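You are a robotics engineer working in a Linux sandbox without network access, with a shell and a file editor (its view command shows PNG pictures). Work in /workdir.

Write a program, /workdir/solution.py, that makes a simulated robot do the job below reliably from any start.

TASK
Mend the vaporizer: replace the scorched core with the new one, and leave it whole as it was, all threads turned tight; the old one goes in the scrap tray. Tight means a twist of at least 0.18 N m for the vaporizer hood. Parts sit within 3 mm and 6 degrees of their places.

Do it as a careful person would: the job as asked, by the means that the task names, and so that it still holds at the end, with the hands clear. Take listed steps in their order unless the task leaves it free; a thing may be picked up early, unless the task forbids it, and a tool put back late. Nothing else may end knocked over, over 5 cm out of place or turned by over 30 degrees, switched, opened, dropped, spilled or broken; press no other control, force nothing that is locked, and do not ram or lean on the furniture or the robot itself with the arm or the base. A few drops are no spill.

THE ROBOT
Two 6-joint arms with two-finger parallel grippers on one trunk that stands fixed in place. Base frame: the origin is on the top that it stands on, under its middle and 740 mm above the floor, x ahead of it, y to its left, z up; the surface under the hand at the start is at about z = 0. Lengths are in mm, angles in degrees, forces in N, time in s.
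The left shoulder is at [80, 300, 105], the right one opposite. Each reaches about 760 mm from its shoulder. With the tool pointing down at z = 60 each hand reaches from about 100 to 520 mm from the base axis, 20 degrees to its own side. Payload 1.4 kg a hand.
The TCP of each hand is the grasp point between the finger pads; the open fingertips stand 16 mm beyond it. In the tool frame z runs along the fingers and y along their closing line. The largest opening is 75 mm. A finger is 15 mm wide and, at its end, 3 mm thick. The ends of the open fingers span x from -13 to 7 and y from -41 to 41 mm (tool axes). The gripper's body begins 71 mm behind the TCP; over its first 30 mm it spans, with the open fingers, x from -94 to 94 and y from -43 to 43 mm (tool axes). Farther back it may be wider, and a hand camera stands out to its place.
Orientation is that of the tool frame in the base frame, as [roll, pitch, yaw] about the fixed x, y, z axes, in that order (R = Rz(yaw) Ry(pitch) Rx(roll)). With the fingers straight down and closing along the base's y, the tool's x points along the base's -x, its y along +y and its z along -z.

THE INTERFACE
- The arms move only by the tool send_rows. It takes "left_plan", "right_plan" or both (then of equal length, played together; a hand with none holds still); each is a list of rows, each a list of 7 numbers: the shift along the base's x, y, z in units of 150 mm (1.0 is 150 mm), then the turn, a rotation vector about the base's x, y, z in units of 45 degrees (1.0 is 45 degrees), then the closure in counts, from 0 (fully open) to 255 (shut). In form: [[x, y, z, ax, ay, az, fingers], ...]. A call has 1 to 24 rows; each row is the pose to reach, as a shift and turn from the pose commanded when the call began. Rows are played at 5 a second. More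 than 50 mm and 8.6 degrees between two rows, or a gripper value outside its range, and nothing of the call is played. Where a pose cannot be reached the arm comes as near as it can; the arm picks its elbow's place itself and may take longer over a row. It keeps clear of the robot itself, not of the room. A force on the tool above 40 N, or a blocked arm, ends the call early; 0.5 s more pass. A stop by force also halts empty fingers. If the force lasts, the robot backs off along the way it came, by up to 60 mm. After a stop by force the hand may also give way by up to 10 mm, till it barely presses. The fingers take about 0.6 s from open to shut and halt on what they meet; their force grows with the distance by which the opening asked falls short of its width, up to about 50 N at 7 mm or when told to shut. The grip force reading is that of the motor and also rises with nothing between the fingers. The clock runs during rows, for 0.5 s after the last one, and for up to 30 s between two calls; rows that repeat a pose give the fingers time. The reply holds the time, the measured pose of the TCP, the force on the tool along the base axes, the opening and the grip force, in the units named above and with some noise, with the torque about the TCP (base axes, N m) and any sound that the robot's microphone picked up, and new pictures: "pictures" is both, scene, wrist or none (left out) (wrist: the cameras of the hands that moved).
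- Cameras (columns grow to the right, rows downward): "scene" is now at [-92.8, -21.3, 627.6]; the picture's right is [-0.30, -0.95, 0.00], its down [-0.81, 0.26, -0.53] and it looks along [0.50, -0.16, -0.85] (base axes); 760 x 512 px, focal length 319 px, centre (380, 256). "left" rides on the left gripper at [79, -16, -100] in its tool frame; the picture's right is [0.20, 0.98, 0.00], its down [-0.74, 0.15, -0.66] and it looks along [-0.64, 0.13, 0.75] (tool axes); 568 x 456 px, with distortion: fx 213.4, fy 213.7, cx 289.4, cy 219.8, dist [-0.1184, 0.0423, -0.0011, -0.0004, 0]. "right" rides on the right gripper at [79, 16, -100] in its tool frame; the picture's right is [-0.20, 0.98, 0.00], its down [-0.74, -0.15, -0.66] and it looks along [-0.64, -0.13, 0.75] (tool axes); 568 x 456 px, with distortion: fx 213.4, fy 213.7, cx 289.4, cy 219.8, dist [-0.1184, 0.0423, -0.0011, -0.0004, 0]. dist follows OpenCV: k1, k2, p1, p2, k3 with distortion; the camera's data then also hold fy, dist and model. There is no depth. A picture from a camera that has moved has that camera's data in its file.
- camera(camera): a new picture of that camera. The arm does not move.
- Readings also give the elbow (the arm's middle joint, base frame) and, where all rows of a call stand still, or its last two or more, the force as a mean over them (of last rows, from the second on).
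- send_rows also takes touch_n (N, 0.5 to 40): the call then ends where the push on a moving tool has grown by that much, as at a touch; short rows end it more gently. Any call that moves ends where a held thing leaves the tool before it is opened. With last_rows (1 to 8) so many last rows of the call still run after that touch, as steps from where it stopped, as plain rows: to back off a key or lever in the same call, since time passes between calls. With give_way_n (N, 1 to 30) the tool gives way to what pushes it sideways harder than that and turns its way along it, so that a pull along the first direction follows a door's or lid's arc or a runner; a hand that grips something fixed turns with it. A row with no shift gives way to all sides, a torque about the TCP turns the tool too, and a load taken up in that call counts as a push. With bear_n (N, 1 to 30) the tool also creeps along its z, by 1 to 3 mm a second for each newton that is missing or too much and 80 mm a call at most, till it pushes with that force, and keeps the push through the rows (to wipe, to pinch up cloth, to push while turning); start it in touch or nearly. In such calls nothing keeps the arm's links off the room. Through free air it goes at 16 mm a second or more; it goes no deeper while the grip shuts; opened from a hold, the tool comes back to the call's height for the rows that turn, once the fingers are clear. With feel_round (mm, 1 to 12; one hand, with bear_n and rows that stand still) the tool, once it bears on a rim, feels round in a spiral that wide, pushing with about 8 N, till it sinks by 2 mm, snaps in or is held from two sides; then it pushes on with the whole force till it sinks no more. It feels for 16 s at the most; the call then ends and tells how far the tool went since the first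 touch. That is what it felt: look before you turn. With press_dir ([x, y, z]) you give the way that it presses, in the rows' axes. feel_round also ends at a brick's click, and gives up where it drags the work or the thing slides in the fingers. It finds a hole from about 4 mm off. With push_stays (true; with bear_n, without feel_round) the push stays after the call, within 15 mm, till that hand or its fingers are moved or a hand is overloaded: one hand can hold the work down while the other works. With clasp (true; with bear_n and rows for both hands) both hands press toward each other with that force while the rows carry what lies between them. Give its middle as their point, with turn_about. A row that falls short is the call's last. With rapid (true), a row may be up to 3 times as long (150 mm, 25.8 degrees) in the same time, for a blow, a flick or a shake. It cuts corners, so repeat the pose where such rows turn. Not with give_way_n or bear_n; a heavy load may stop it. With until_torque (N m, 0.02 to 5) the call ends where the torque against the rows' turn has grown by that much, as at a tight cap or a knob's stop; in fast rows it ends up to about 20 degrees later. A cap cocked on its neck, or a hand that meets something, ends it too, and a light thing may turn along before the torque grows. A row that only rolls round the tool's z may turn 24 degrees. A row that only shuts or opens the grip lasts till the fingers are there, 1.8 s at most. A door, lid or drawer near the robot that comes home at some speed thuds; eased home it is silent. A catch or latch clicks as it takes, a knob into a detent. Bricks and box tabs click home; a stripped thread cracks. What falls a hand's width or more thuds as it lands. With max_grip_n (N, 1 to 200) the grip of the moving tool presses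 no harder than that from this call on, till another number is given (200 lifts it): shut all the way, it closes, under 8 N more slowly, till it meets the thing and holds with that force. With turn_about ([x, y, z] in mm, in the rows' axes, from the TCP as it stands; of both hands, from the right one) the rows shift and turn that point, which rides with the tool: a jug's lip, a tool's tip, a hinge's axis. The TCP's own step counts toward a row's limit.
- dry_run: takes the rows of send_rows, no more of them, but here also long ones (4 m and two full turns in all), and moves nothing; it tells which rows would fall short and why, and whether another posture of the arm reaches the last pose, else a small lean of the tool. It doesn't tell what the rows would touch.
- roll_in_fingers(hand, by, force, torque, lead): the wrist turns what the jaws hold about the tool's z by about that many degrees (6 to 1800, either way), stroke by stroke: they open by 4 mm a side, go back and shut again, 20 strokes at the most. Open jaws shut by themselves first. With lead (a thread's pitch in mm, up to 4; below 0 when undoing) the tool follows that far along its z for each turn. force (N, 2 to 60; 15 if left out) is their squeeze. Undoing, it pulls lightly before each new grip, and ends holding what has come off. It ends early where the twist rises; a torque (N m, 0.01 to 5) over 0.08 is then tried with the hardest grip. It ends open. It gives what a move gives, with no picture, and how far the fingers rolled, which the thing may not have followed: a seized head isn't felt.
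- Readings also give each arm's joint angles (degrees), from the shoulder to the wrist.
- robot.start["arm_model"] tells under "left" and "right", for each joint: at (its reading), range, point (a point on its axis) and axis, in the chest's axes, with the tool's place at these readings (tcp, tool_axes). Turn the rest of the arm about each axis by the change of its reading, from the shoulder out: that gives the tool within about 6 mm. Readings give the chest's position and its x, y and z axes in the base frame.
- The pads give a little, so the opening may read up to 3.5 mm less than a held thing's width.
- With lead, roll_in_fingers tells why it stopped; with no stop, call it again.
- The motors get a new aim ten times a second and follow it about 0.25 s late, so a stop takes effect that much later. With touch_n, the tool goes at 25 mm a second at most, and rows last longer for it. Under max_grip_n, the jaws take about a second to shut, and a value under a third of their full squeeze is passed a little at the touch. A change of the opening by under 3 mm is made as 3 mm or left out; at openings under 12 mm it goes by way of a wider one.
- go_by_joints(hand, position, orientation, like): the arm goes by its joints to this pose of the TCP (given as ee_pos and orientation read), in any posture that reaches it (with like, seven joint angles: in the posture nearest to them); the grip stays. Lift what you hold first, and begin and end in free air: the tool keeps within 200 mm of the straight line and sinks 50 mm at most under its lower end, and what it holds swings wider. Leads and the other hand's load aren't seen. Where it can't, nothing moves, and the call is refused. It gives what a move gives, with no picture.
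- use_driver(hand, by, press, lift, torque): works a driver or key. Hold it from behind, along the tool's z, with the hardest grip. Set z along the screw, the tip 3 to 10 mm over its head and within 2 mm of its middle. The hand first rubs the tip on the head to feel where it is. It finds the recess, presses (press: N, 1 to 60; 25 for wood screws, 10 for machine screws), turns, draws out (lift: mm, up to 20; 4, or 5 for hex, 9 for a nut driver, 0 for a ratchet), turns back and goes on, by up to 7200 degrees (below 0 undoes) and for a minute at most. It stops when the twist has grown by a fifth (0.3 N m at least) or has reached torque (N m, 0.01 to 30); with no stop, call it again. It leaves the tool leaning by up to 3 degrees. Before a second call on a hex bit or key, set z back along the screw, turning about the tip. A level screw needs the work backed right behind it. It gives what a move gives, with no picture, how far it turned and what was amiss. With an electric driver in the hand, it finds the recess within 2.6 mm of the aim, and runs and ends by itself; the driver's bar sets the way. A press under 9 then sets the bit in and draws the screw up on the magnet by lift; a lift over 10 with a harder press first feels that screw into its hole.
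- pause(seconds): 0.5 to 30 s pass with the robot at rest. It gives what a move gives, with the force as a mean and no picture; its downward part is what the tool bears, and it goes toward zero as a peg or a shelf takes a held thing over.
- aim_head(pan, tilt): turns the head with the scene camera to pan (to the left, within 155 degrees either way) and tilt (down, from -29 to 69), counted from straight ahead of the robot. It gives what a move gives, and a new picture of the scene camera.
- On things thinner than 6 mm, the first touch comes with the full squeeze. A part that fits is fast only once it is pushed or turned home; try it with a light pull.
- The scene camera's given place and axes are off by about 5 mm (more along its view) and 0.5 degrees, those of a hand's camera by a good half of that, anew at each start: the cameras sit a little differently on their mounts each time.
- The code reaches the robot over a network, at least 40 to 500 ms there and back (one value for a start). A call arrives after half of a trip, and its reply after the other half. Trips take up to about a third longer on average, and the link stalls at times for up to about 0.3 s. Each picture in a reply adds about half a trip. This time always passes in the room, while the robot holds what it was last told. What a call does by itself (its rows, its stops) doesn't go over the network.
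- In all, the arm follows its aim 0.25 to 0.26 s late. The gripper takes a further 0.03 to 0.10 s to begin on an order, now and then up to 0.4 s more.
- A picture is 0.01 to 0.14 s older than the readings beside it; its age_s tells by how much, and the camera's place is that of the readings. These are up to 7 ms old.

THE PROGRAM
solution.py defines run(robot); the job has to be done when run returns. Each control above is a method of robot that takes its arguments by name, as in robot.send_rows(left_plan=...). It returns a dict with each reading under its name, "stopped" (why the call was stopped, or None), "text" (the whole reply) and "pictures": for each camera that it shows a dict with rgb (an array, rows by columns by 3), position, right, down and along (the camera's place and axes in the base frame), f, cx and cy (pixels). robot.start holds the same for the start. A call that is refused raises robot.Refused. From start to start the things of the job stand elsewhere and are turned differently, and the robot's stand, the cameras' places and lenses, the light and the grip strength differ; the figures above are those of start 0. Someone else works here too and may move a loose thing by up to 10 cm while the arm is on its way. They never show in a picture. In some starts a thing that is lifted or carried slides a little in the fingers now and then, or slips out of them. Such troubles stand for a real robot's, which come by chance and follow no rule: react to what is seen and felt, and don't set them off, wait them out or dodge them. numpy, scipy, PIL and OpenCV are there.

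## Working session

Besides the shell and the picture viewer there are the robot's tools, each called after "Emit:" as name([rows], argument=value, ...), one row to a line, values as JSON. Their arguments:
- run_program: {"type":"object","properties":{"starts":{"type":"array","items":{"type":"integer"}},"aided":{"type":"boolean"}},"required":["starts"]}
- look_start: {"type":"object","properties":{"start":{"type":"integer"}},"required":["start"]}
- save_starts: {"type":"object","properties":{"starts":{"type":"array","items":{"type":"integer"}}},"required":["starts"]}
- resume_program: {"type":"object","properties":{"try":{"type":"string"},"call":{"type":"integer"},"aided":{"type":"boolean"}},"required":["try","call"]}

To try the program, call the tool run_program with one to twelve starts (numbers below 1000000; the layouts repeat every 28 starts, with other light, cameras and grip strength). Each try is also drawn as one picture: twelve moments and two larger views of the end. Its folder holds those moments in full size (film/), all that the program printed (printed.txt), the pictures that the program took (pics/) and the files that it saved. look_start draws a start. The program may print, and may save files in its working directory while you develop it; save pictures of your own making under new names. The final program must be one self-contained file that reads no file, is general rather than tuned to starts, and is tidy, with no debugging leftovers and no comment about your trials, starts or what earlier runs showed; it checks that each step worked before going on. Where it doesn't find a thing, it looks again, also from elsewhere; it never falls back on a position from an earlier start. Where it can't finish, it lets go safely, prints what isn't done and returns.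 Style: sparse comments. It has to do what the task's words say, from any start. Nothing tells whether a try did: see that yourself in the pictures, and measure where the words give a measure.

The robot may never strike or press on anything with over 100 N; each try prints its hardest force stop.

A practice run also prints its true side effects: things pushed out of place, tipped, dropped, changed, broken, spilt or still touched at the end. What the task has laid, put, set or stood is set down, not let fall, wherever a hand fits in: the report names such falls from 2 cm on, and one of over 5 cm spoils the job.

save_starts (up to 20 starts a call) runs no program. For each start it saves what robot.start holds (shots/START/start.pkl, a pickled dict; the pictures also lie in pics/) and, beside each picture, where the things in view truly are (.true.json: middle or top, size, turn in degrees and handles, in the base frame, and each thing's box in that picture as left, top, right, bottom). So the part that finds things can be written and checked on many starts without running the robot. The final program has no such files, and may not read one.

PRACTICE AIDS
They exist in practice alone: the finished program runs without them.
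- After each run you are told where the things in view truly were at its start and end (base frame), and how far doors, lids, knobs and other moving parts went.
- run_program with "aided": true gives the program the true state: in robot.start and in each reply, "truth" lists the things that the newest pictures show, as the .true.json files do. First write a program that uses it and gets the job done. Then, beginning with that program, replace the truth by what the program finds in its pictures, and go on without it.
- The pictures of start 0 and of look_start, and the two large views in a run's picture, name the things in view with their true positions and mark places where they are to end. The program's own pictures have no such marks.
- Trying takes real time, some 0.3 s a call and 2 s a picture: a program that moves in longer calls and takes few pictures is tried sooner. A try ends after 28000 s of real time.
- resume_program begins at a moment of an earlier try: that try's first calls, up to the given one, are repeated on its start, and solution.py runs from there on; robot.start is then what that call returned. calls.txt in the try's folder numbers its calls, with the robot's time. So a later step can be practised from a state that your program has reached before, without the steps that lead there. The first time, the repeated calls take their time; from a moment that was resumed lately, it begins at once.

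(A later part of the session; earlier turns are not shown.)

```bash
cd /workdir/dev; cat job.py
```

```text
from bench import *  #DEV
from itertools import product


class Handler:
    """Finds, picks up and puts down the parts."""

    def __init__(self, robot):
        self.robot, self.bench = robot, Bench()
        self.head = np.array(robot.start['pictures']['scene']['position'])
        self.arms = [Arm(robot, 'right'), Arm(robot, 'left')]
        self.arm = self.main = self.arms[0]
        self.hold = self.held = self.in_hand = None

    @property
    def idle(self):
        return self.arms[self.arm is self.arms[0]]

    def clearance(self, path, width=None, skip=()):
        """At each joint position: the arm's distance from known things, and a cost for coming near anything."""
        bench, load = self.bench, []
        skip = [t for thing in skip for t in bench.group(thing)]
        if self.held and not skip:
            skip = bench.group(self.held)
            load = [t.balls(self.in_hand @ inv(self.held.pose) @ t.pose) for t in skip]
        balls = np.vstack([self.arm.balls(q, width or self.arm.width, load) for q in path])
        other = self.idle.balls(self.idle.q, self.idle.width)
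        solid, heap = bench.distance(balls[:, :3], skip)
        solid = np.minimum(solid, (cdist(balls[:, :3], other[:, :3]) - other[:, 3]).min(1) - 15) - balls[:, 3]
        solid = np.minimum(solid, 4 * (balls[:, 2] - balls[:, 3]) + 3 + 100 * (balls[:, 3] > 44))
        solid, heap = (d.reshape(len(path), -1).min(1) for d in (solid, heap - balls[:, 3]))
        solid = np.minimum(solid, [3 * self.arm.shoulder_gap(q) for q in path])
        barred = [sum(norm(gap(t, self.arm.chain.fk(q))) < 25 for t in self.arm.barred) for q in path]
        solid = np.where(barred, np.minimum(solid, 0), solid)
        return solid, 10 * np.exp(-solid / 7) + 2 * np.logaddexp(0, (8 - heap) / 7)

    def above(self, tool, z):
        return self.arm.joints_near(raised(tool, max(0, z - tool[2, 3])))

    def travel(self, goal, **options):
        """Goes to a pose over or round whatever stands in the way."""
        arm, end = self.arm, self.arm.joints_near(goal)
        if end is None:
            raise Mishap(f'the {arm.side} arm cannot reach {goal[:3, 3].round()}')

        def rated(*stops):
            path = [arm.q]
            for q in (*stops, end):
                way = gap(arm.chain.fk(path[-1]), arm.chain.fk(q))
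                steps = int(max(norm(way[:3]) / 13, norm(way[3:]) / 3.5, np.abs(q - path[-1]).max() / 4)) // 2 * 2 + 2
                path += list(np.linspace(path[-1], q, steps + 1)[1:])
            solid, cost = self.clearance(path[1:])
            height = np.mean([arm.chain.fk(q)[2, 3] for q in path[::4]])
            return cost.sum() + .03 * len(path) + .03 * height * bool(self.held), solid.min(), path[2::2]

        low = max(arm.pose[2, 3], goal[2, 3])
        ways = [()] + [(self.above(arm.pose, z), self.above(goal, z)) for z in np.arange(low, max(290, low + 1), 30)]
        best = min((rated(*way) for way in ways if all(q is not None for q in way)), key=lambda r: r[0])
        if best[1] < 4:
            for d in np.random.default_rng(0).normal([0, 0, 30, 0, 0, 0], [25, 25, 25, 8, 8, 15], (120, 6)):
                aside = moved(arm.pose, d)
                way = arm.joints_for(aside, arm.q, 2), self.above(aside, 260), self.above(goal, 260)
                if all(q is not None for q in way):
                    best = min(best, rated(*way), key=lambda r: r[0])
        print('   travel', round(best[0], 1), 'clear', round(best[1], 1), 'rows', len(best[2]))  #DEV
        arm.fly(best[2], **options)

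    def approach(self, part, at, hold, pitch, start=None):
        """The best way for the hand to be on a part that lies so, leaning from its axis by pitch:
        cost and the part's pose turned toward the hand. One that is brought from a start may lie in any direction."""
        arm, centre, tilt = self.arm, part.middle(at), tilt_of(at)
        bearing, tilts = arm.chain.bearing(centre), [tilt, -tilt] if 1 < tilt < 179 else [tilt]
        ways = product((0, 20, -20, 40, -40, 60, -60, 80, -80, 100, -100), tilts)
        if start is None and len(tilts) > 1:
            ways = [(wrap(azimuth(t * at[:3, 2]) - bearing), t) for t in tilts]
        best, laid = (np.inf, None), start is not None and 30 < tilt < 150 and part is not self.bench.old
        for turn, tilt in ways:
            price = abs(turn) / 60
            if hold.stop and start is not None:
                price += abs(wrap(bearing + turn - heading_of(start))) / 12
            elif laid:
                price = abs(wrap(turn + 180 * (tilt < 0))) / 30
            if price > best[0] or not -55 < wrap(pitch - tilt) < 85:
                continue
            frame = pose(centre, turned(bearing + turn, tilt)) @ pose(-UP * part.height / 2)
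            tool = frame @ hold.tool(pitch)
            low = arm.joints_for(raised(tool, 3), margin=3)
            high = None if low is None else arm.joints_for(raised(tool, self.lift_for(part, at)), low, 2.5)
            if high is not None:
                solid, cost = self.clearance([low, high], hold.opening, [part])
                price += np.minimum(cost, 2.5 if hold.stop else np.inf).sum()
                if laid and price < best[0]:  # it still has to be stood up from there
                    price += min(self.approach(part, frame, hold, abs(tilt) - 30)[0], 15)
                if solid.min() > 1.5 and price < best[0]:
                    best = price, frame
        return best

    def on_stack(self, at):
        return norm(apply(inv(self.bench.base.pose), at[:3, 3])[:2]) < 20

    def lift_for(self, part, at):
        return max(part.entry - at[2, 3], 0) + 8 if self.on_stack(at) else 25

    def plan(self, part, holds, targets):
        """The cheapest way to take the part so that it can be put at one of the targets, which come with a cost.
        Gives the cost and the way: the hold, the pitch, and the part's pose now and there."""
        now, tilt = part.pose, tilt_of(part.pose)
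        best, upright, ring = (np.inf, None), tilt < 17, part is self.bench.ring
        if not 17 <= tilt <= 163:
            now = pose(part.centre, turned(0, 180 * round(tilt / 180))) @ pose(-UP * part.height / 2)
        for rank, hold in enumerate(holds):
            for more in (0, 5, -6, 10, 16, 24, 33, 42) if upright else np.arange(-180, 180, 4) - hold.lean:
                pitch = hold.lean + more
                extra = abs(more) / ((4 if ring else 12) if upright else (20 if ring else 200))
                extra += 4 * rank * (not hold.side)
                if extra > best[0] or upright and more < 0 and self.bench.mouth.carrier is part:
                    continue
                cost, start = self.approach(part, now, hold, pitch)
                for price, target in targets:
                    if cost + extra + price < best[0]:
                        further, end = self.approach(part, raised(target, max(0, 8 - hold.height)), hold, pitch, start)
                        best = min(best, (cost + extra + price + further, (hold, pitch, start, end)), key=lambda b: b[0])
        print('   plan', part.name, round(best[0], 1), best[1] and (best[1][0].height, best[1][1], heading_of(best[1][2]).round(), heading_of(best[1][3]).round(), tilt_of(best[1][3]).round(), best[1][3][:3, 3]))  #DEV
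        return best

    def free_spot(self, part):
        """A bare place in easy reach, where the part is not in the way of the hand at another thing."""
        bench, spots = self.bench, np.c_[CELLS.reshape(-1, 2), np.full(CELLS.size // 2, 15)]
        cost = norm(spots[:, :2] - part.centre[:2], axis=1) / 70 + np.exp((part.radius + 45 - bench.room.ravel()) / 14)
        cost += 1e3 * (~ndimage.binary_erosion(bench.bare).ravel() | (spots[:, 0] < 150))
        for arm in {self.arm, self.main}:
            out = spots[:, :2] - arm.chain.foot
            cost += ((norm(out, axis=1) - 290) / 110) ** 4 + np.exp((45 - bench.room_at(spots[:, :2] + 60 * unit(out))) / 20)
        for t in bench.others(*bench.group(part)):
            if t.carrier is None:
                margin = 80 if bench.hood in (t, part) and t is not bench.base else 50
                cost += np.exp((part.radius + margin - t.shapes[0].distance(apply(inv(t.pose), spots))) / 12)
        if cost.min() > 40:
            raise Trouble(f'there is no room to put the {part.name} down')
        return spots[cost.argmin()] * [1, 1, 0]

    def arms_as_bodies(self, arms):
        return [(Balls(arm.balls(arm.q, arm.width) + [0, 0, 0, 3]), pose()) for arm in arms]

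    def scene(self, spot):
        d = spot - self.head
        reply = self.robot.aim_head(pan=float(azimuth(d)), tilt=float(min(68, -azimuth([norm(d[:2]), d[2]]))))
        note_scene(reply)  #DEV
        return self.scene_picture(reply)

    def scene_picture(self, reply):
        pic = Picture(reply['pictures']['scene'])
        pic.hand = self.arms_as_bodies(self.arms)
        self.bench.map_table(pic)
        return pic

    def observe(self):
        """A picture from the hand. Near the vaporizer it also serves to correct the arm's estimate."""
        arm, bench, base = self.arm, self.bench, self.bench.base
        arm.picture()
        if not arm.mounted and not self.held:
            arm.find_mount()
        self.carry_along()
        if norm(arm.pose[:2, 3] - base.pose[:2, 3]) < 70 and not base.lost:
            fixed = base.bodies() + [(HOOD, raised(base.pose, HOME))] * bench.tight
            site = arm.sight(base.pose, fixed, bench.bodies(bench.others(base, *[bench.hood] * bench.tight)), base.doubt)
            if site is not None:
                bench.shift(base, site)
                base.doubt = .5
                self.carry_along()
            elif tilt_of(arm.pose) > 135:
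                base.lost = True
                raise Mishap('the vaporizer is not where it was')
        pic = arm.picture()
        pic.hand += self.arms_as_bodies([self.idle])
        bench.map_table(pic)
        return pic

    def lookout(self, bearing):
        return hand_pose(np.r_[self.arm.chain.foot, 0] + turned(bearing) @ [230, 0, 250], bearing, 35)

    def withdraw(self):
        self.travel(self.lookout(40 * np.sign(self.arm.chain.foot[1])))

    def make_way(self, spot):
        """Takes the idle hand away if it is near the spot."""
        if norm(self.idle.pose[:3, 3] - spot) < 230:
            self.arm = self.idle
            try:
                self.withdraw()
            finally:
                self.arm = self.idle

    def views(self, near):
        yield self.observe()
        yield self.scene(near)
        for turn in (0, 40, -40, 80, -80):
            self.travel(self.lookout(np.clip(self.arm.chain.bearing(near) + turn, -70, 70)), picture=True)
            yield self.observe()
            yield self.scene(near - [0, 400 * int(turn / 80), 0])

    def search(self, thing):
        """Looks for a thing from one place after another, and grows less particular as it goes."""
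        near = thing.centre if thing.pose[0, 3] else np.r_[self.arm.chain.foot * .6 + [330, 0], 0]
        sightings = []
        for pic in self.views(near):
            sightings.append(self.bench.sight(thing, pic))
            if self.bench.accept(thing, max(sightings, key=lambda s: s.odds), max(3.5 - .6 * len(sightings), -1)):
                return
        raise Trouble(f'the {thing.name} is nowhere to be seen')

    def carry_along(self):
        if self.held:
            self.bench.shift(self.held, self.arm.pose @ self.in_hand)

    def check_hold(self):
        """Sees how the part sits in the fingers. They may hide one that was picked up lying."""
        arm, part = self.arm, self.held
        pic, tips = self.observe(), apply(arm.pose, [9 * UP, 16 * UP])
        spread = [2.5, 1.2, 3.5, 3, 5, .01] if part is self.bench.ring else [2.5, .5, 2.5, .7, 4, .01]
        shown = self.bench.refine(part, pic, np.kron(np.eye(2), arm.pose[:3, :3]) * spread, tips[0], (0, 7, 14))
        if (abs(arm.width - self.hold.width) > 4 or not (shown or self.hold in part.fallen)
                or part.shapes[0].distance(apply(inv(part.pose), tips)).min() > 4):
            raise Mishap(f'the {part.name} is not in the fingers')
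        self.in_hand = inv(arm.pose) @ part.pose

    def look_at(self, part):
        """Holds the hand over a part and finds its exact pose, wherever it has got to."""
        arm, part.not_at = self.arm, []
        for _ in range(7):
            if part.lost:
                self.search(part)
            self.make_way(part.centre)
            if arm.width > part.hold.opening + 3:
                arm.set_width(part.hold.opening)
            view, close = self.view_of(part), part.doubt < 7
            if norm(gap(arm.pose, view) / [20, 20, 20, 40, 40, 70]) > 1 or part.not_at:
                self.travel(view, picture=True)
            if not self.bench.find(part, self.observe()):
                part.not_at.append(part.centre)
            elif close and norm(part.centre[:2] - view[:2, 3]) < 30:
                return
        raise OutOfReach(f'the {part.name} cannot be made out')

    def view_of(self, part):
        """A pose over the part in which the hand is clear of everything and can see it."""
        top = max(50, max(t.span(t.pose)[1] for t in self.bench.group(part)) + 22 + 60 * (part.doubt > 7))
        bearing, far = self.arm.chain.bearing(part.centre), norm(part.centre[:2] - self.arm.chain.foot)
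        best = np.inf, None
        for up, turn, lean in product(range(0, 160, 20), (0, 30, -30, 60, -60, 90, -90), (0, 15)):
            price = up / 10 + abs(turn) / 60 + lean / 30
            view = hand_pose([*part.centre[:2], top + up], bearing + turn, 15 + lean + max(0, far - 420) / 6)
            q = self.arm.joints_near(view) if price < best[0] else None
            if q is not None:
                price += self.clearance([q])[1][0] + 6 * self.bench.hidden(part, (view @ self.arm.mount)[:3, 3])
                best = min(best, (price, view), key=lambda b: b[0])
        if best[1] is None:
            raise OutOfReach(f'the {part.name} is out of reach')
        return best[1]

    def grip(self, part, squeeze=None):
        arm, hold = self.arm, self.hold
        arm.set_width(hold.stop, max_grip_n=squeeze or hold.squeeze)
        if hold.stop:
            self.ease_grip(hold.stop)
        if abs(arm.width - hold.width + 1) > 3.5 + bool(hold.stop):
            raise Mishap(f'the fingers missed the {part.name}')
        self.held, self.in_hand = part, inv(arm.pose) @ part.pose
        self.in_hand[1, 3] = -hold.side

    def ease_grip(self, opening):
        """Tries openings till the ring is only just nipped; from a harder grip it springs away."""
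        arm = self.arm
        for most in (11.5, 13, 17, 23, 30):
            if arm.force < most and (arm.force > 4.5 or arm.width < 34.2):
                return
            opening = min(arm.width - .9, 35.2) if 4.5 < arm.force < 40 else opening - .6
            arm.set_width(43)
            arm.set_width(opening)
< truncated lines 280-375 >
...radius)  #DEV
                        arm.move(*[moved(down, radius * turned(a)[:, 0]) for a in range(0, 450, 45)], down, picture=True)
                        self.check_hold()
                if part.pose[2, 3] < end + 2.2 and tilt_of(part.pose) < 7:
                    break
                print('RETRY', part.name)  #DEV
            else:
                arm.move(self.tool_for(seat(part.entry + 9)), step=6)
                raise Mishap(f'the {part.name} does not go into its seat')

    def axis_under(self, part):
        bench = self.bench
        under = {bench.ring: bench.new, bench.chamber: bench.new, bench.cap: bench.chamber}.get(part, bench.base)
        return (.7 * under.centre + .3 * bench.base.centre)[:2]

    def let_go(self, part):
        bench = self.bench
        self.release()
        part.doubt = 3.
        if norm(part.centre[:2] - bench.base.centre[:2]) < 20:
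            bench.shift(part, raised(bench.base.pose, min(part.seat, part.pose[2, 3] + 1)))
            part.carrier = bench.base
        elif tilt_of(part.pose) < 20:
            bench.shift(part, pose(part.pose[:3, 3]))
        top = max(t.span(t.pose)[1] for t in bench.group(part))
        self.back_off(np.clip(top + 30 - self.arm.pose[2, 3], 18, 50))

    def targets(self, part, goal):
        bench, tilt = self.bench, tilt_of(part.pose)
        if goal == 'seat':
            return [(0, pose([*bench.base.pose[:2, 3], part.entry + 3 if part is bench.ring else part.seat]))]
        if goal == 'tray':
            middle = bench.tray.pose[:3, 3] + 4 * UP
            toward = unit(np.r_[self.arm.chain.foot, 4] - middle)
            return [(d / 20 + t / 60, part.resting(middle + d * toward, 0, t))
                    for d in (0, 16) for t in (0, 90, 180) if abs(t - tilt) < 100]
        plate = [apply(bench.base.pose, [x, y, PLATE]) for x in (37, -37) for y in (33, -33)]
        table = self.free_spot(part)
        if part is bench.ring:
            return [(0, part.resting(spot)) for spot in plate] + [(12, part.resting(table))]
        tilts = [0] + [7, 11 if part is bench.mouth else 15, *[50] * (part is bench.cap), *part.rests] * int(tilt > 30)
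        return [(min(t / 3, 18), part.resting(table, 0, t)) for t in tilts]

    def put(self, part, goal, target):
        if goal == 'seat':
            self.insert(part, heading_of(target))
        else:
            self.travel(self.tool_for(raised(target, 30)), picture=True)
            self.check_hold()
            if goal == 'tray':
                tray, before = self.bench.tray, self.bench.tray.centre
                if not self.bench.find(tray, self.observe()) or norm(tray.centre - before) > 30:
                    raise Mishap('the tray is not where it was')
                target = moved(target, tray.centre - before)
            self.set_down(part, target)

    def transfer(self, part, goal):
        """Takes the part and puts it at the goal, or else stands it where it can be taken better."""
        bench, place = self.bench, self.bench.place_of(part)
        awkward = tilt_of(part.pose) > 12 and part is not bench.mouth or part is bench.ring and place != 'aside'
        lying, least, plan = tilt_of(part.pose) > 40, np.inf, None
        for aim in dict.fromkeys(['aside' if goal == 'seat' and awkward else goal, 'aside']):
            holds = part.fallen if lying else [part.hold]
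            if part is bench.ring and place != 'seat':
                holds = BY_WALL if aim == 'seat' else part.fallen
            if plan is None or lying and least > 20:
                price, way = self.plan(part, holds, self.targets(part, aim))
                if price < least - 10:
                    least, plan, goal = price, way, aim
        if plan is None:
            raise OutOfReach(f'the {part.name} cannot be taken from where it is')
        self.hold, pitch, start, end = plan
        self.reach_for(part, pitch, start)
        threaded = part is bench.hood and place in ('seat', 'thread')
        if threaded and goal != 'seat':
            self.unscrew(pitch)
        else:
            self.grip(part)
        if self.hold.stop:
            self.hop(part, end @ self.hold.tool(pitch))
        elif not (threaded and goal == 'seat'):
            self.lift(part)
            self.put(part, goal, end)
        if part is bench.hood and goal == 'seat':
            self.screw_on(pitch)
        self.let_go(part)

    def needs(self, part):
        """What has to be seen to before the part goes into its seat."""
        bench = self.bench
        under = bench.parts[bench.parts.index(part) - 1]
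        if self.on_stack(part.pose) or under is bench.old:
            return None
        if part is bench.hood and bench.mouth not in bench.group(part) and not bench.mouth.checked:
            return bench.mouth, 'aside'
        return None if under.checked else (under, 'seat')

    def advance(self, part, goal):
        """Does the next thing that gets the part to its goal; tells whether it is seen to be there."""
        bench = self.bench
        for thing in [bench.base] + [bench.tray] * (goal == 'tray'):
            if thing.lost:
                self.search(thing)
            self.make_way(thing.centre)
        self.look_at(part)
        if self.arm is not self.main:
            self.transfer(part, 'aside')
            self.change_arms()
        elif bench.place_of(part) == goal:
            return True
        elif goal == 'seat' and self.needs(part):
            self.bring(*self.needs(part))
        else:
            self.transfer(part, goal)
        return False

    def bring(self, part, goal):
        """Gets a part into its seat, onto the table or into the tray. What one arm cannot reach, the other fetches."""
        for _ in range(14):
            TAG[0] = part.name.split()[-1] + '>' + goal  #DEV
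            try:
                try:
                    part.checked = self.advance(part, goal)
                    if part.checked:
                        return
                except OutOfReach as e:
                    print('MISHAP reach:', e)  #DEV
                    if self.arm is not self.main or norm(part.centre[:2] - self.idle.chain.foot) > 600:
                        raise
                    self.change_arms()
            except Mishap as mishap:
                print('MISHAP', mishap)  #DEV
                self.recover()
        raise Trouble(f'the {part.name} could not be moved')

    def change_arms(self):
        self.withdraw()
        self.arm = self.idle
        if not self.arm.mounted:
            self.calibrate()

    def calibrate(self):
        """Learns how the arm is bent by looking at the vaporizer from three sides. Gives the pictures."""
        arm, bench, base, pictures = self.arm, self.bench, self.bench.base, []
        for turn, back, z in [(0, 35, 240), (35, 30, 225), (-35, 30, 225)] * 2:
            if base.lost:
                self.search(base)
            heading = arm.chain.bearing(base.centre) + turn
            with suppress(Mishap):
                self.travel(hand_pose(base.pose[:3, 3] + turned(heading) @ [-back, 0, z], heading, 25), picture=True)
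                pictures.append(self.observe())
            if len(pictures) == 3:
                break
        return pictures

    def recover(self):
        """After a mishap: sets down what is still in the fingers, opens them and backs off."""
        arm, part = self.arm, self.held
        for other in self.bench.parts:
            other.checked = False
        with suppress(Trouble):
            arm.relax()
            self.carry_along()
            if part and self.gripping() and self.bench.place_of(part) not in ('seat', 'thread'):
                self.back_off(self.lift_for(part, part.pose))
                self.carry_along()
                spot = self.free_spot(part)
                target = moved(part.pose, [*(spot - part.centre)[:2], -part.span(part.pose)[0], 0, 0,
                                           arm.chain.bearing(spot) - arm.chain.bearing(part.centre)])
                self.travel(raised(target, 30) @ inv(self.in_hand))
                self.set_down(part, target @ pose(r=turned(heading_of(inv(self.in_hand)))))
                return self.let_go(part)
        self.carry_along()
        self.held = None
        if part:
            part.lost = True
        with suppress(Mishap):
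            if self.hold and arm.width < self.hold.opening - 3:
                arm.set_width(self.hold.opening)
            self.back_off(30)

    def gripping(self):
        return abs(self.arm.width - self.hold.width + 1) < 4 and self.arm.force > 4.5

    def back_off(self, by):
        self.arm.move(raised(self.arm.pose, by), step=8, give=30, picture=True)


class Job(Handler):
    def survey(self):
        """Finds the things and picks the arm."""
        bench, base = self.bench, self.bench.base
        if not bench.find(base, self.scene_picture(self.robot.start)):
            self.search(base)
        self.arm = self.main = min(self.arms, key=lambda a: norm(a.chain.foot - base.centre[:2]))
        for arm in self.arms:
            bench.map_table(arm.picture())
        pictures = self.calibrate()
        if not pictures:
            raise Trouble('the vaporizer cannot be made out')
        pictures.append(self.scene(np.r_[self.arm.chain.foot + [280, 0], 0]))
        for thing in (bench.tray, bench.new):
            if not bench.accept(thing, max((bench.sight(thing, pic) for pic in pictures), key=lambda s: s.odds), 2):
                self.search(thing)

    def on_hood(self, pitch, turn, rise=0.):
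        hood, base = self.bench.hood, self.bench.base
        return hand_pose([*base.pose[:2, 3], hood.pose[2, 3] + hood.hold.height + rise], self.arm.chain.bearing(base.centre) + turn, pitch)

    def sweep(self, pitch):
        """How far the hand can swing round the hood, each way from where it is."""
        ends = []
        for step in (-5, 5):
            turn = self.turn_now()
            while abs(turn + step) < 66 or abs(turn + step) < abs(turn):
                path = [self.arm.joints_for(self.on_hood(pitch, turn + step, z - self.bench.hood.pose[2, 3]), margin=4) for z in (60, 86)]
                if any(q is None for q in path) or self.clearance(path, 75, [self.bench.base, self.bench.hood])[1].max() > 1.2:
                    break
                turn += step
            ends.append(turn)
        print('   sweep', ends)  #DEV
        if ends[1] - ends[0] < 25:
            raise Trouble('there is no room to turn the hood')
        return ends

    def turn_now(self):
        return wrap(heading_of(self.arm.pose) - self.arm.chain.bearing(self.bench.base.centre))

    def swing(self, pitch, to, rise=0., press=0., **options):
        start = self.turn_now()
        shares = np.linspace(0, 1, int(abs(to - start) / 13) + 2)[1:]
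        return self.arm.move(*[self.on_hood(pitch, start + s * (to - start), s * rise - press) for s in shares], **options)

    def regrip(self, pitch, turn, squeeze=None):
        """Opens, swings back, measures the hood's height and grips it again."""
        hood, base = self.bench.hood, self.bench.base
        if self.held:
            self.release()
        self.bench.shift(hood, raised(base.pose, hood.pose[2, 3]))
        self.swing(pitch, turn, picture=True)
        if not self.bench.refine(hood, self.observe(), [.5, .5, 1.2, .3, .3, 0]):
            raise Mishap('the hood is not on its thread')
        self.grip(hood, squeeze)

    def comes_off(self):
        """Tries the hood with a light pull."""
        arm, hood, level = self.arm, self.bench.hood, self.arm.pose
        arm.move(raised(level, 12), step=3, picture=True)
        self.check_hold()
        if hood.pose[2, 3] > hood.seat + 3:
            return True
        arm.move(level, step=3)
        return False

    def unscrew(self, pitch):
        """Turns the hood till it comes off, and ends holding it."""
        hood, home = self.bench.hood, self.turn_now()
        self.bench.tight = False
        if hood.pose[2, 3] > hood.seat - 1.5:
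            self.grip(hood)
            if self.comes_off():
                return
        first, last = self.sweep(pitch)
        for _ in range(int(2400 / (last - first))):
            loose = hood.pose[2, 3] > hood.seat - 1.5
            end = max(home, first + 25) if loose else last
            self.regrip(pitch, first, 45 if hood.pose[2, 3] < HOME + 1 else None)
            self.swing(pitch, end, min(PITCH * (end - first) / 360, max(hood.seat - hood.pose[2, 3], 0)))
            if loose and self.comes_off():
                return
        raise Trouble('the hood does not come off')

    def screw_on(self, pitch):
        """Turns the hood down till it is tight; one that binds too early is taken off again."""
        self.turn_down(pitch)
        self.bench.tight = bool(self.bench.hood.pose[2, 3] < HOME + 3)
        print('>> TIGHT', self.bench.hood.pose[2, 3], self.arm.twist)  #DEV
        if not self.bench.tight:
            self.unscrew(pitch)
            raise Mishap('the hood binds on its thread')

    def turn_down(self, pitch):
        arm, hood, strained = self.arm, self.bench.hood, 0
        last, first = self.sweep(pitch)
        for _ in range(int(2200 / (first - last))):
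            sink = min(PITCH * (self.turn_now() - last) / 360, max(hood.pose[2, 3] - HOME, 0))
            if not self.swing(pitch, last, -sink, 2, turn=4 if hood.pose[2, 3] < HOME + 2.5 else 7, until_torque=.15):
                self.carry_along()
                for turn in np.arange(self.turn_now() - 3, last, -2):
                    self.swing(pitch, turn, rest=2)
                    strained += 2 * (arm.twist > TIGHT)
                    if arm.twist > FIRM or strained > 45:
                        return
            self.regrip(pitch, first, 200 if hood.pose[2, 3] < HOME + 3.5 else None)
        raise Mishap('the hood does not tighten')

    def mend(self, steps):
        """Works through the steps, striking out each one that is done."""
        self.survey()
        while steps:
            self.bring(*steps[0])
            for rider in self.bench.group(steps.pop(0)[0], lost=True):
                if rider.lost:
                    with suppress(Trouble):
                        self.search(rider)


def run(robot):
    job = Job(robot)
    JOB.append(job)  #DEV
    bench = job.bench
    steps = [(bench.hood, 'aside'), (bench.chamber, 'aside'), (bench.ring, 'aside'), (bench.old, 'tray'),
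             *[(part, 'seat') for part in bench.parts[1:]]]
    try:
        job.mend(steps)
        print('DONE')  #DEV
    except Trouble as trouble:
        traceback.print_exc(file=__import__('sys').stdout)  #DEV
        job.recover()
        words = {'aside': 'taken off', 'tray': 'put in the scrap tray', 'seat': 'fitted'}
        print(f'Stopped: {trouble}. Not done:', ', '.join(f'{part.name} {words[goal]}' for part, goal in steps))
    with suppress(Trouble):
        job.withdraw()
```

```bash
cd /workdir/dev; sed -n 278,380p job.py
```

```text
            arm.set_width(43)
            arm.set_width(opening)

    def release(self):
        self.carry_along()
        if norm(gap(self.arm.cmd, self.arm.read)) > 4:
            with suppress(Slipped):
                self.arm.relax()
        self.held = None
        self.arm.set_width(self.hold.opening)

    def reach_for(self, part, pitch, frame):
        arm, tool = self.arm, frame @ self.hold.tool(pitch)
        self.bench.shift(part, frame)
        if abs(arm.width - self.hold.opening) > 3:
            arm.set_width(self.hold.opening)
        over = raised(tool, max(arm.pose[2, 3] - tool[2, 3], 25))
        way = gap(arm.pose, over)
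        if norm(way) > 12:
            self.travel(over)
        if norm(way[3:]) > 25:
            self.bench.refine(part, self.observe(), [2, 2, 2, 0, 0, 0])
        arm.settle(part.pose @ self.hold.tool(pitch), 2, 1 if part is self.bench.ring else 2.5)

    def lift(self, part):
        start, part.carrier = self.arm.pose, None
        up = raised(start, self.lift_for(part, part.pose) + 2)
        self.arm.move(up, step=6, picture=True)
        sag = up[2, 3] - self.arm.pose[2, 3]
        if sag > 14 and self.on_stack(part.pose):
            self.put_back(start)
        elif sag > 14:
            self.arm.move(raised(up, sag), step=8, give=10, picture=True)
        self.check_hold()

    def put_back(self, start):
        self.arm.move(start, step=3)
        self.release()
        raise Mishap('something came along with the part')

    def hop(self, ring, tool):
        """Moves the ring without a pause: once off the core it gives way, and may creep out of the fingers."""
        arm, start, ring.carrier = self.arm, self.arm.pose, None
        up = raised(start, self.lift_for(ring, ring.pose) + 2)
        over = raised(tool, max(up[2, 3] - tool[2, 3], 20))
        with suppress(Slipped):
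            arm.move(up, step=10, give=5, rest=0)
        if arm.force > 4.5 and arm.width > 34.7:
            ring.hold = ring.hold._replace(height=ring.hold.height + 1)
            self.put_back(start)
        for _ in range(3):
            with suppress(Slipped):
                far = norm(gap(arm.pose, tool)[:2])
                way = [up] * int(arm.pose[2, 3] < up[2, 3] - 6) + [over]
                if far > 70:
                    self.travel(over)
                return arm.move(*way * int(5 < far <= 70), tool, step=19, turn=8, give=15)

    def tool_for(self, target):
        """The tool's pose that brings the held part to the target; the part may turn about its own axis."""
        spin = heading_of(inv(self.in_hand))
        return target @ pose(r=turned(-spin)) @ inv(self.in_hand)

    def height_over(self, target):
        return (self.arm.pose @ self.in_hand)[2, 3] - target[2, 3]

    def set_down(self, part, target):
        arm = self.arm
        arm.move(self.tool_for(raised(target, 9)), step=8)
        for depth in (3, 8, 13, 19):
            arm.move(self.tool_for(raised(target, -depth)), step=3)
            if self.height_over(target) + depth > 3:
                break
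        if self.height_over(target) > 19:
            raise Mishap(f'something is in the way under the {part.name}')

    def insert(self, part, heading):
        """Lowers the held part into its seat, working it round a little where it catches."""
        arm, bench = self.arm, self.bench
        seat = lambda z: pose([*self.axis_under(part), z], turned(heading))
        stages = [(part.entry, part.seat)]
        if part is bench.hood:
            stages = [(part.entry, part.entry - 10), (bench.base.height, part.seat)]
        elif self.hold.side:  # the finger inside the ring lands on the core
            stages = [(part.entry, part.entry - apply(inv(self.in_hand), 16 * UP)[2])]
        self.travel(self.tool_for(seat(part.entry + 9)), picture=True)
        for entry, end in stages:
            for attempt in range(4):
                if attempt or entry != part.entry:
                    arm.move(self.tool_for(seat(entry + 9)), step=6, picture=True)
                self.check_hold()
                arm.settle(self.tool_for(seat(entry + 2)), 1.1, 4, 7)
                down = self.tool_for(seat(end - 3))
                arm.move(down, step=3, picture=True)
                self.check_hold()
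                for radius in (2.5, 4):
                    if part.pose[2, 3] > end + 2.2 and part is not bench.ring:
                        print('WIGGLE', part.name, radius)  #DEV
                        arm.move(*[moved(down, radius * turned(a)[:, 0]) for a in range(0, 450, 45)], down, picture=True)
                        self.check_hold()
                if part.pose[2, 3] < end + 2.2 and tilt_of(part.pose) < 7:
                    break
                print('RETRY', part.name)  #DEV
```

```bash
cd /workdir/dev; cat bench.py shapes.py
```

```text
from arm import *  #DEV
from typing import NamedTuple

CELL, CORNER = 8., np.array([-100., -850])
CELLS = np.dstack([*np.meshgrid(np.arange(-100, 800, CELL), np.arange(-850, 850, CELL), indexing='ij')])
ROBOT_GROUND = (CELLS[..., 0] < 150) | (norm(np.abs(CELLS) - [60, 300], axis=2) < 150)
HOME, PITCH, TIGHT, FIRM = 62., 3., .27, .45
HEAD_POST = lathe('hand', (0, 0), (45, 0), (45, 400), (0, 400)), pose([25, 0, 0])


class Thing:
    """distinct: how seldom anything else looks like it, in log odds. trust: the same for its last sighting.
    doubt: how far its pose may be off."""

    def __init__(self, name, shapes, radius, height, colours, distinct):
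        self.name, self.shapes, self.radius, self.height = name, shapes, radius, height
        self.colours, self.distinct = colours, distinct
        self.pose, self.carrier, self.doubt, self.trust, self.lost, self.not_at = pose(), None, 0., 5., True, []

    def bodies(self):
        return [(shape, self.pose) for shape in self.shapes]

    def middle(self, at):
        return apply(at, UP * self.height / 2)

    @property
    def centre(self):
        return self.middle(self.pose)

    def stances(self, spot):
        """The ways it may stand there, each with how far it may be off."""
        return [(pose(spot, turned(heading)), [18, 18, 0, 0, 0, 14]) for heading in range(0, 180, 30)]


class Sighting(NamedTuple):
    """members: the thing and the riders seen on it."""
    odds: float
    pose: np.ndarray
    members: list
    doubt: float = 0.
    trust: float = 0.


class Hold(NamedTuple):
    """Where the fingertips go on a part. They shut to the opening `stop`, with at most `squeeze` newtons."""
    height: float
    width: float
    squeeze: float
    lean: float
    side: float = 0.
    stop: float = 0.

    @property
    def opening(self):
        return self.width + (14 if self.side or self.stop else 20)

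    def tool(self, pitch):
        corner = 7 * abs(np.sin(np.radians(pitch))) * bool(self.stop)
        return hand_pose([0, self.side, self.height + corner], 0, pitch)


# Held across, the soft ring turns oval and would not go over the core.
BY_WALL = [Hold(12.5, 7.5, 15, 2, side=side) for side in (14.7, -14.7)]
DEEP = [Hold(height, 37, 200, 2, stop=34) for height in (1, 4, 7)]


class Part(Thing):
    """seat, entry: the height of its foot when in place, and when just clear of what it sits on.
    rests: the tilts at which it may lie. fallen: the holds for it when it does not stand upright."""

    def __init__(self, name, shape, colours, distinct, seat, entry, rests, hold, *fallen):
        super().__init__(name, [shape], shape.radius, shape.height, colours, distinct)
        self.seat, self.entry, self.rests, self.hold, self.fallen = seat, entry, rests, hold, fallen
        self.checked = False

    def span(self, at):
        """Its lowest and highest point."""
        r, z = self.shapes[0].rz.T
        along, across = at[2, 3] + z * at[2, 2], r * norm(at[:2, 2])
        return (along - across).min(), (along + across).max()

    def resting(self, spot, heading=0., tilt=0.):
        at = pose(spot, turned(heading, tilt)) @ pose(-UP * self.height / 2)
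        return raised(at, spot[2] - self.span(at)[0])

    def stances(self, spot):
        off = 5 + self.height / 10
        return ([(self.resting(spot, 0, tilt), [off, off, 3, 0, 0, 0]) for tilt in (0, 180)]
                + [(self.resting(spot, heading, tilt), [off, off, 3, 5, 5, 18]) for heading in range(0, 360, 40) for tilt in self.rests])

    def balls(self, at):
        ring = [[self.radius * np.cos(a), self.radius * np.sin(a), z]
                for a in np.arange(8) * np.pi / 4 for z in (0, self.height / 2, self.height)]
        return np.c_[apply(at, ring), np.zeros(len(ring))]


def box_mean(image, uv, half):
    """The mean of an image over squares round these pixels."""
    total, size = cv2.integral(np.float32(image), sdepth=cv2.CV_64F), image.shape[::-1]
    (u0, v0), (u1, v1) = (np.rint(uv + .5 + s * half[:, None]).clip(0, size).astype(int).T for s in (-1, 1))
    return (total[v1, u1] - total[v0, u1] - total[v1, u0] + total[v0, u0]) / ((u1 - u0) * (v1 - v0)).clip(1)


class Bench:
    """What is known about the table and the things on it."""

    def __init__(self):
        self.base = Thing('vaporizer', BASE, 90, 76, ['wood', 'teal'], 17)
        self.tray = Thing('scrap tray', TRAY, 78, 22, ['tray'], 23)
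        as_core = 64, 76, [59, 103], Hold(35.5, 24, 25, 12), Hold(20, 37, 25, 12)
        self.old = Part('scorched core', core('scorch'), ['scorch'], 14.5, *as_core)
        self.new = Part('new core', core('ceramic'), ['ceramic'], 14, *as_core)
        self.ring = Part('seal ring', RING, ['red'], 17.5, 87, 105, [90], Hold(8.3, 37, 200, 2, stop=34.3), *DEEP)
        self.chamber = Part('herb chamber', CHAMBER, ['gold', 'black', 'steel'], 13.5, 97, 105, [90],
                            Hold(17, 37, 25, 15), Hold(20, 37, 25, 15))
        self.cap = Part('screen cap', CAP, ['gold'], 13.5, 125, 131, [90],
                        Hold(17, 37, 20, 12), Hold(13, 37, 20, 12), Hold(3, 37, 20, 12))
        self.hood = Part('vaporizer hood', HOOD, ['teal'], 14.5, 71, 141, [90], Hold(69, 54, 35, 20), Hold(62, 54, 35, 20))
        self.mouth = Part('mouthpiece', MOUTH, ['wood', 'black'], 18, 146, 158, [98], Hold(37, 15, 25, 20), Hold(23, 26.5, 25, 20))
        self.parts = [self.old, self.new, self.ring, self.chamber, self.cap, self.hood, self.mouth]
        self.things = [self.base, self.tray, *self.parts]
        self.hosts = {self.cap: self.chamber, self.mouth: self.hood}
        for part in set(self.parts) - {self.new}:
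            part.pose, part.carrier = pose(UP * (HOME if part is self.hood else part.seat)), self.hosts.get(part, self.base)
            part.doubt, part.lost = 1.5, False
        self.tight = True
        self.bare = np.zeros(CELLS.shape[:2], bool)
        self.room = np.zeros(self.bare.shape)

    def group(self, thing, lost=False):
        """The thing and all that it carries, or was last known to carry."""
        riders = [t for t in self.parts if t.carrier is thing and (lost or not t.lost)]
        return [thing] + [t for rider in riders for t in self.group(rider, lost)]

    def others(self, *things):
        return [t for t in self.things if not t.lost and t not in things]

    def bodies(self, things):
        return [body for t in things for body in t.bodies()]

    def shift(self, thing, to):
        motion = to @ inv(thing.pose)
        for t in self.group(thing, lost=True):
            t.pose = motion @ t.pose

    def map_table(self, pic):
        """Notes where the table is seen bare; room is the distance to what is not accounted for."""
        uv = pic.project(np.dstack([CELLS, np.zeros(self.bare.shape)]))
        self.bare |= pic.inside(uv) & (pic.sample(uv, cv2.erode(pic.shows('table'), np.ones((5, 5)))) > .8)
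        known = self.bare | ROBOT_GROUND
        for t in self.things:
            known |= norm(CELLS - t.centre[:2], axis=2) < t.radius + 14
        known = ndimage.median_filter(known, 5)
        self.room = CELL * (ndimage.distance_transform_edt(known) - ndimage.distance_transform_edt(~known))

    def room_at(self, pts, room=None):
        return ndimage.map_coordinates(self.room if room is None else room, ((pts[:, :2] - CORNER) / CELL).T, order=1, mode='nearest')

    def distance(self, pts, skip):
        """How far points are from the things, and from what may stand on unknown ground.
        That is taken to be the taller the more ground it covers, and to lean back a little."""
        feet = pts - pts[:, 2:] * [.5, 0, 1]
        tall = (-6 * self.room_at(feet, ndimage.minimum_filter(self.room, 21))).clip(0, 270)
        heap = np.maximum(self.room_at(feet) - .15 * pts[:, 2], pts[:, 2] - tall)
        solid = [shape.distance(apply(inv(t), pts)) for shape, t in self.bodies(self.others(*skip)) + [HEAD_POST]]
        return np.min(solid, 0), heap

    def hidden(self, part, eye):
        """The share of a part that other things hide from there."""
        rays = part.balls(part.pose)[:, :3] - eye
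        depth = [shape.hit(apply(inv(t), eye), unit(rays) @ t[:3, :3])[0]
                 for shape, t in self.bodies(self.others(*self.group(part))) + [HEAD_POST]]
        return np.mean(np.min(depth, 0) < norm(rays, axis=1) - 2 * part.radius)

    def refine(self, thing, pic, spread, pivot=None, drops=(0,)):
        """Fits a thing to the picture near where it is thought to be, or that much lower; tells whether it is there."""
        others, fits = pic.hand + self.bodies(self.others(*self.group(thing))), []
        for drop in drops:
            lower = [(shape, raised(t, -drop)) for shape, t in self.bodies(self.group(thing))]
            motion, found, _ = pic.fit(lower, others, thing.centre if pivot is None else pivot, spread)
            own, _, rim = pic.agreement([(shape, motion @ t) for shape, t in lower], others)
            fits.append((found * own * rim * (.9 if drop else 1), found, motion @ raised(thing.pose, -drop)))
        _, found, at = max(fits, key=lambda fit: fit[0])
        self.fits = fits  #DEV
        seen(thing, at, found, pic)  #DEV
        if found > .45:
            self.shift(thing, at)
        return found > .45

    def footing(self, xy):
        """The points of the table, the tray or the vaporizer's plate at these places."""
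        spots = np.pad(np.atleast_2d(xy), ((0, 0), (0, 1)))
        for t, half, level in ((self.base, [68, 63], PLATE), (self.tray, [60, 45], 4)):
            spots[(np.abs(apply(inv(t.pose), spots)[:, :2]) < half).all(1) & (not t.lost), 2] = level
        return spots.squeeze()

    def spots(self, thing, pic, others):
        """Places on the table, tray or plate where the picture has an unexplained patch of the thing's colours."""
        coarse = np.dstack(np.meshgrid(*[np.arange(1.5, n, 4) for n in pic.size]))
        expected = np.uint8(pic.cast(coarse.reshape(-1, 2), others)[3]).reshape(coarse.shape[:2])
        expected = cv2.resize(expected, pic.size, interpolation=cv2.INTER_NEAREST)
        known = likeness(pic.tones, expected)
        spots = self.footing(CELLS.reshape(-1, 2)) * [1, 1, thing in self.parts]
        middles = spots + UP * min(thing.radius, thing.height / 2)
        uv, scale = pic.project(middles), pic.f[0] / apply(inv(pic.pose), middles)[:, 2].clip(30)
        wide = scale * (1.6 * max(thing.radius, thing.height / 2) + 10)
        free = pic.inside(uv) * (3 * box_mean(known * (expected < STUFF['hand']), uv, wide) - .5).clip(0, 1)
        free *= (CELL * ndimage.distance_transform_edt(~self.bare).ravel() < thing.radius + 30) | (spots[:, 2] > 0)
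        for colour in thing.colours:
            own = pic.shows(colour) * (1 - known)
            if colour == 'steel':  # it mirrors what is round it, and shows by its edges
                spread = lambda image, n: cv2.morphologyEx(image, cv2.MORPH_GRADIENT, np.ones((n, n)))
                own = (spread(pic.tones[..., 0], 5) > .25) & (spread(expected, 11) == 0) & (expected < STUFF['hand'])
            patch = box_mean(own, uv, .8 * thing.radius * scale) - 2 * box_mean(own, uv, wide)
            for _ in range(3):
                i = (patch * free).argmax()
                if patch[i] * free[i] > .04:
                    yield spots[i]
                    free[norm(spots - spots[i], axis=1) < thing.radius + 8] = 0

    def seats(self, part):
        """The ways a part may sit on what it belongs on, each with how far it may be off."""
        host = self.hosts.get(part, self.base)
        for z in np.arange(HOME if part is self.hood else part.seat, part.entry + 3, 9):
            yield self.seat_on(host, z), [3, 3, 4, 5, 5, 0]
        for heading in range(0, 360, 45) if part is self.ring else ():
            cocked = pose(apply(host.pose, UP * (part.entry - 2)), turned(heading, 30))
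            yield cocked @ pose([4, 0, -3]), [3, 3, 3, 9, 9, 0]

    def seat_on(self, host, z):
        return host.pose @ pose(UP * (z - {self.base: 0, self.hood: HOME, self.chamber: self.chamber.seat}[host]))

    def rate(self, members, at, spread, pic, others):
        """Fits a thing and its riders from a guess, and rates the match."""
        thing = members[0]
        bodies = [(shape, at @ inv(thing.pose) @ t) for shape, t in self.bodies(members)]
        motion, found, _ = pic.fit(bodies, others, thing.middle(at), spread)
        at, middle = motion @ at, thing.middle(motion @ at)
        if found < .3 or tilt_of(at) > 55 and self.distance(middle[None], [*members, self.tray])[0] < 0:
            return Sighting(-99, at, members)
        odds = thing.distinct + pic.evidence([(s, motion @ t) for s, t in bodies], others)
        self.raw = odds  #DEV
        near = lambda spot, reach: np.exp(-(norm((middle - spot)[:2]) / reach) ** 2)
        expected = 1.5 * near(thing.centre, 80) + thing.trust * (not thing.lost and thing.doubt < 7) * near(thing.centre, 20)
        expected -= 4 * sum(near(spot, 35) for spot in thing.not_at)
        doubt = max(2.5, (norm(at[:3, 3] - pic.pose[:3, 3]) - 140) / 35)
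        return Sighting(odds + expected, at, members, doubt, np.clip(odds - 1, 0, 5))

    def sight(self, thing, pic):
        """The best match for a thing in a picture. It is sought farther and farther from where it should be."""
        group = self.group(thing, lost=thing in self.parts)
        sets = [group] + [[thing]] * (thing in self.parts and len(group) > 1)
        others, best = pic.hand + self.bodies(self.others(*group)), Sighting(-99, thing.pose, group)

        def better(guesses):
            return max([best, *(self.rate(members, *guess, pic, others) for guess in guesses for members in sets)], key=lambda s: s.odds)

        if not thing.lost:
            lying = 8 < tilt_of(thing.pose) < 172
            tilt, off = 2.5 * (lying or thing.pose[2, 3] > 13), thing.doubt
            best = better([(thing.pose, [off, off, 3, tilt, tilt, 6 * lying] if thing in self.parts else [8, 8, 0, 0, 0, 4])])
        if thing in self.parts and not self.hosts.get(thing, self.base).lost:
            best = better(self.seats(thing))
        if best.odds < 7:
            best = better(guess for spot in self.spots(thing, pic, others) for guess in thing.stances(spot))
        sure = best.odds > 7 and tilt_of(best.pose) < 50 and thing.doubt <= 3 and not thing.lost
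        if thing in self.parts and best.odds > -15 and not sure:
            best = better(thing.stances(self.footing(thing.middle(best.pose)[:2])))
        seen(thing, best.pose, best.odds, pic, 'any', len(best.members))  #DEV
        return best

    def accept(self, thing, sighting, least=0.):
        thing.lost = sighting.odds < least
        if thing.lost:
            return False
        for rider in self.group(thing, lost=True):
            rider.lost = rider not in sighting.members
        flipped = thing is self.ring and tilt_of(sighting.pose) > 100
        self.shift(thing, sighting.pose @ pose(UP * thing.height, turned(0, 180)) if flipped else sighting.pose)
        thing.doubt, thing.trust = sighting.doubt, sighting.trust
        if thing in self.parts:
            on_base = self.base if self.footing(thing.centre[:2])[2] == PLATE else None
            thing.carrier = self.hosts.get(thing, self.base) if self.place_of(thing) == 'seat' else on_base
        return True

    def find(self, thing, pic):
        return self.accept(thing, self.sight(thing, pic))

    def place_of(self, part):
        at = inv(self.seat_on(self.hosts.get(part, self.base), part.seat)) @ part.pose
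        off, proud, level = norm(at[:2, 3]), at[2, 3], self.footing(part.centre[:2])[2]
        if part is self.hood and off < 8 and tilt_of(at) < 8 and proud < 5:
            return 'seat' if self.tight else 'thread'
        if off < 4 and tilt_of(at) < 4 + 45 / part.height and -6 < proud < 3:
            return 'seat'
        if part is self.old and 0 < level < PLATE:
            return 'tray'
        if level == PLATE and not (part is self.ring and abs(part.pose[2, 3] - PLATE) < 3):
            return 'astray'
        return 'aside' if tilt_of(part.pose) < 8 or part in self.hosts else 'astray'
from vis import *  #DEV


def box(xs, ys, zs, stuff):
    return Convex([[x, y, z] for x in xs for y in ys for z in zs], stuff)


class HandShape:
    """The gripper as its own camera sees it, in the tool frame."""

    def __init__(self, side):
        self.near = near = 1 if side == 'right' else -1
        blade = np.array([[6.3, 0, 14.3], [6.3, 2.7, 14.3], [-7, 0, 13.4], [-7, 2, 13.4], [-71.4, 3.4, -60],
                          [7, 0, -60], [7, 16.7, -60], [-50, 6, -60]])
        self.parts = [(Lathe((28.5, -200, 'hand'), (28.5, -85)), -44, 0),
                      (box((-85, -20), (-70, 70), (-55, -90), 'blind'), 0, 0),
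                      (box((-30, 7), (-25 * near, 38 * near), (-62, -85), 'blind'), 0, -near),
                      (box((-60, 7), (0, 30 * near), (-67, -75), 'blind'), 0, near)]
        for s, y, z in ((near, 25.3, -55.1), (-near, 23.1, -49.4)):
            back = np.array([[6.3, 1, 3.9], [-8, 1, 3.9], [6.4, y, z], [6.4, y, -65.8], [6.4, 3, -65.8],
                             [-45, y, -68], [-45, 3, -68]])
            self.parts += [(Convex(v * [1, s, 1], 'hand'), 0, s) for v in (blade, back)]

    def bodies(self, tool, width):
        return [(shape, tool @ pose([x, s * width / 2, 0])) for shape, x, s in self.parts]

    def balls(self, width):
        """Spheres (x, y, z, radius) that roughly fill the hand."""
        finger = np.array([[3, 1.5, 12, 4], [-5, 1.5, 12, 4], [2, 3, 0, 5], [-14, 2, 0, 5], [0, 5, -15, 7], [-26, 3, -15, 6],
                           [-3, 9, -32, 10], [-38, 4, -32, 8], [-6, 12, -54, 14], [-32, 8, -54, 14], [-60, 4, -54, 9],
                           [-84, 6, -55, 10], [-20, 10, -75, 16], [-55, 8, -75, 15]], float)
        finger[:, 1] += width / 2
        body = [[x, y, -80, 20] for x in (-14, -44, -72) for y in (-25, 0, 25)]
        body += [[-44, 0, -115, 32], [-44, 0, -160, 40], [10, 5 * self.near, -125, 14], [45, 10 * self.near, -120, 14],
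                 [85, 17 * self.near, -107, 29]]
        return np.vstack([finger, finger * [1, -1, 1, 1], body])


def lathe(stuff, *profile):
    return Lathe(*[(*p, stuff)[:3] for p in profile])


def core(stuff):
    return lathe(stuff, (0, 0), (10.7, 0), (12, 1.8), (12, 12), (18.5, 12), (18.5, 23), (12, 23), (12, 39.2), (10.7, 41), (0, 41))


PLATE = 58.2
BASE = [Slab(70, 65, 1.8, 56.3, 9, 'wood'), Slab(62.1, 57.3, 56.3, 58.2, .2, 'plate'),
        lathe('steel', (21.2, 58.2), (21.2, 73.4), (19.7, 76.1), (14.3, 76.1), (12.8, 74.4), (12.8, 60), (0, 60))]
TRAY = [Slab(65, 50, 0, 22, 3, 'tray')]
RING = lathe('red', (13.2, 0), (18.6, 0), (18.6, 10), (13.2, 10), (13.2, 0))
CHAMBER = lathe('steel', (0, 9), (13, 9), (13, 0), (18.6, 0), (18.6, 26.1, 'black'), (18.6, 31), (18.6, 34), (14, 34), (14, 14), (0, 14))
CAP = lathe('gold', (0, 0), (11, 0), (12.5, 2), (12.5, 6), (18.5, 6), (18.5, 14.6), (17.1, 16.1), (0, 16.1))
HOOD = lathe('teal', (0, 80), (22, 80), (22, 0), (27, 0), (27, 29.7, 'black'), (27.1, 60.9), (27, 80.4), (21.6, 89), (13, 96), (0, 96))
MOUTH = lathe('black', (0, 0), (6.7, 0), (6.7, 12, 'wood'), (13.3, 12, 'wood'), (13.3, 24.6, 'wood'), (8.1, 24.6), (6.4, 54), (0, 54))
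```

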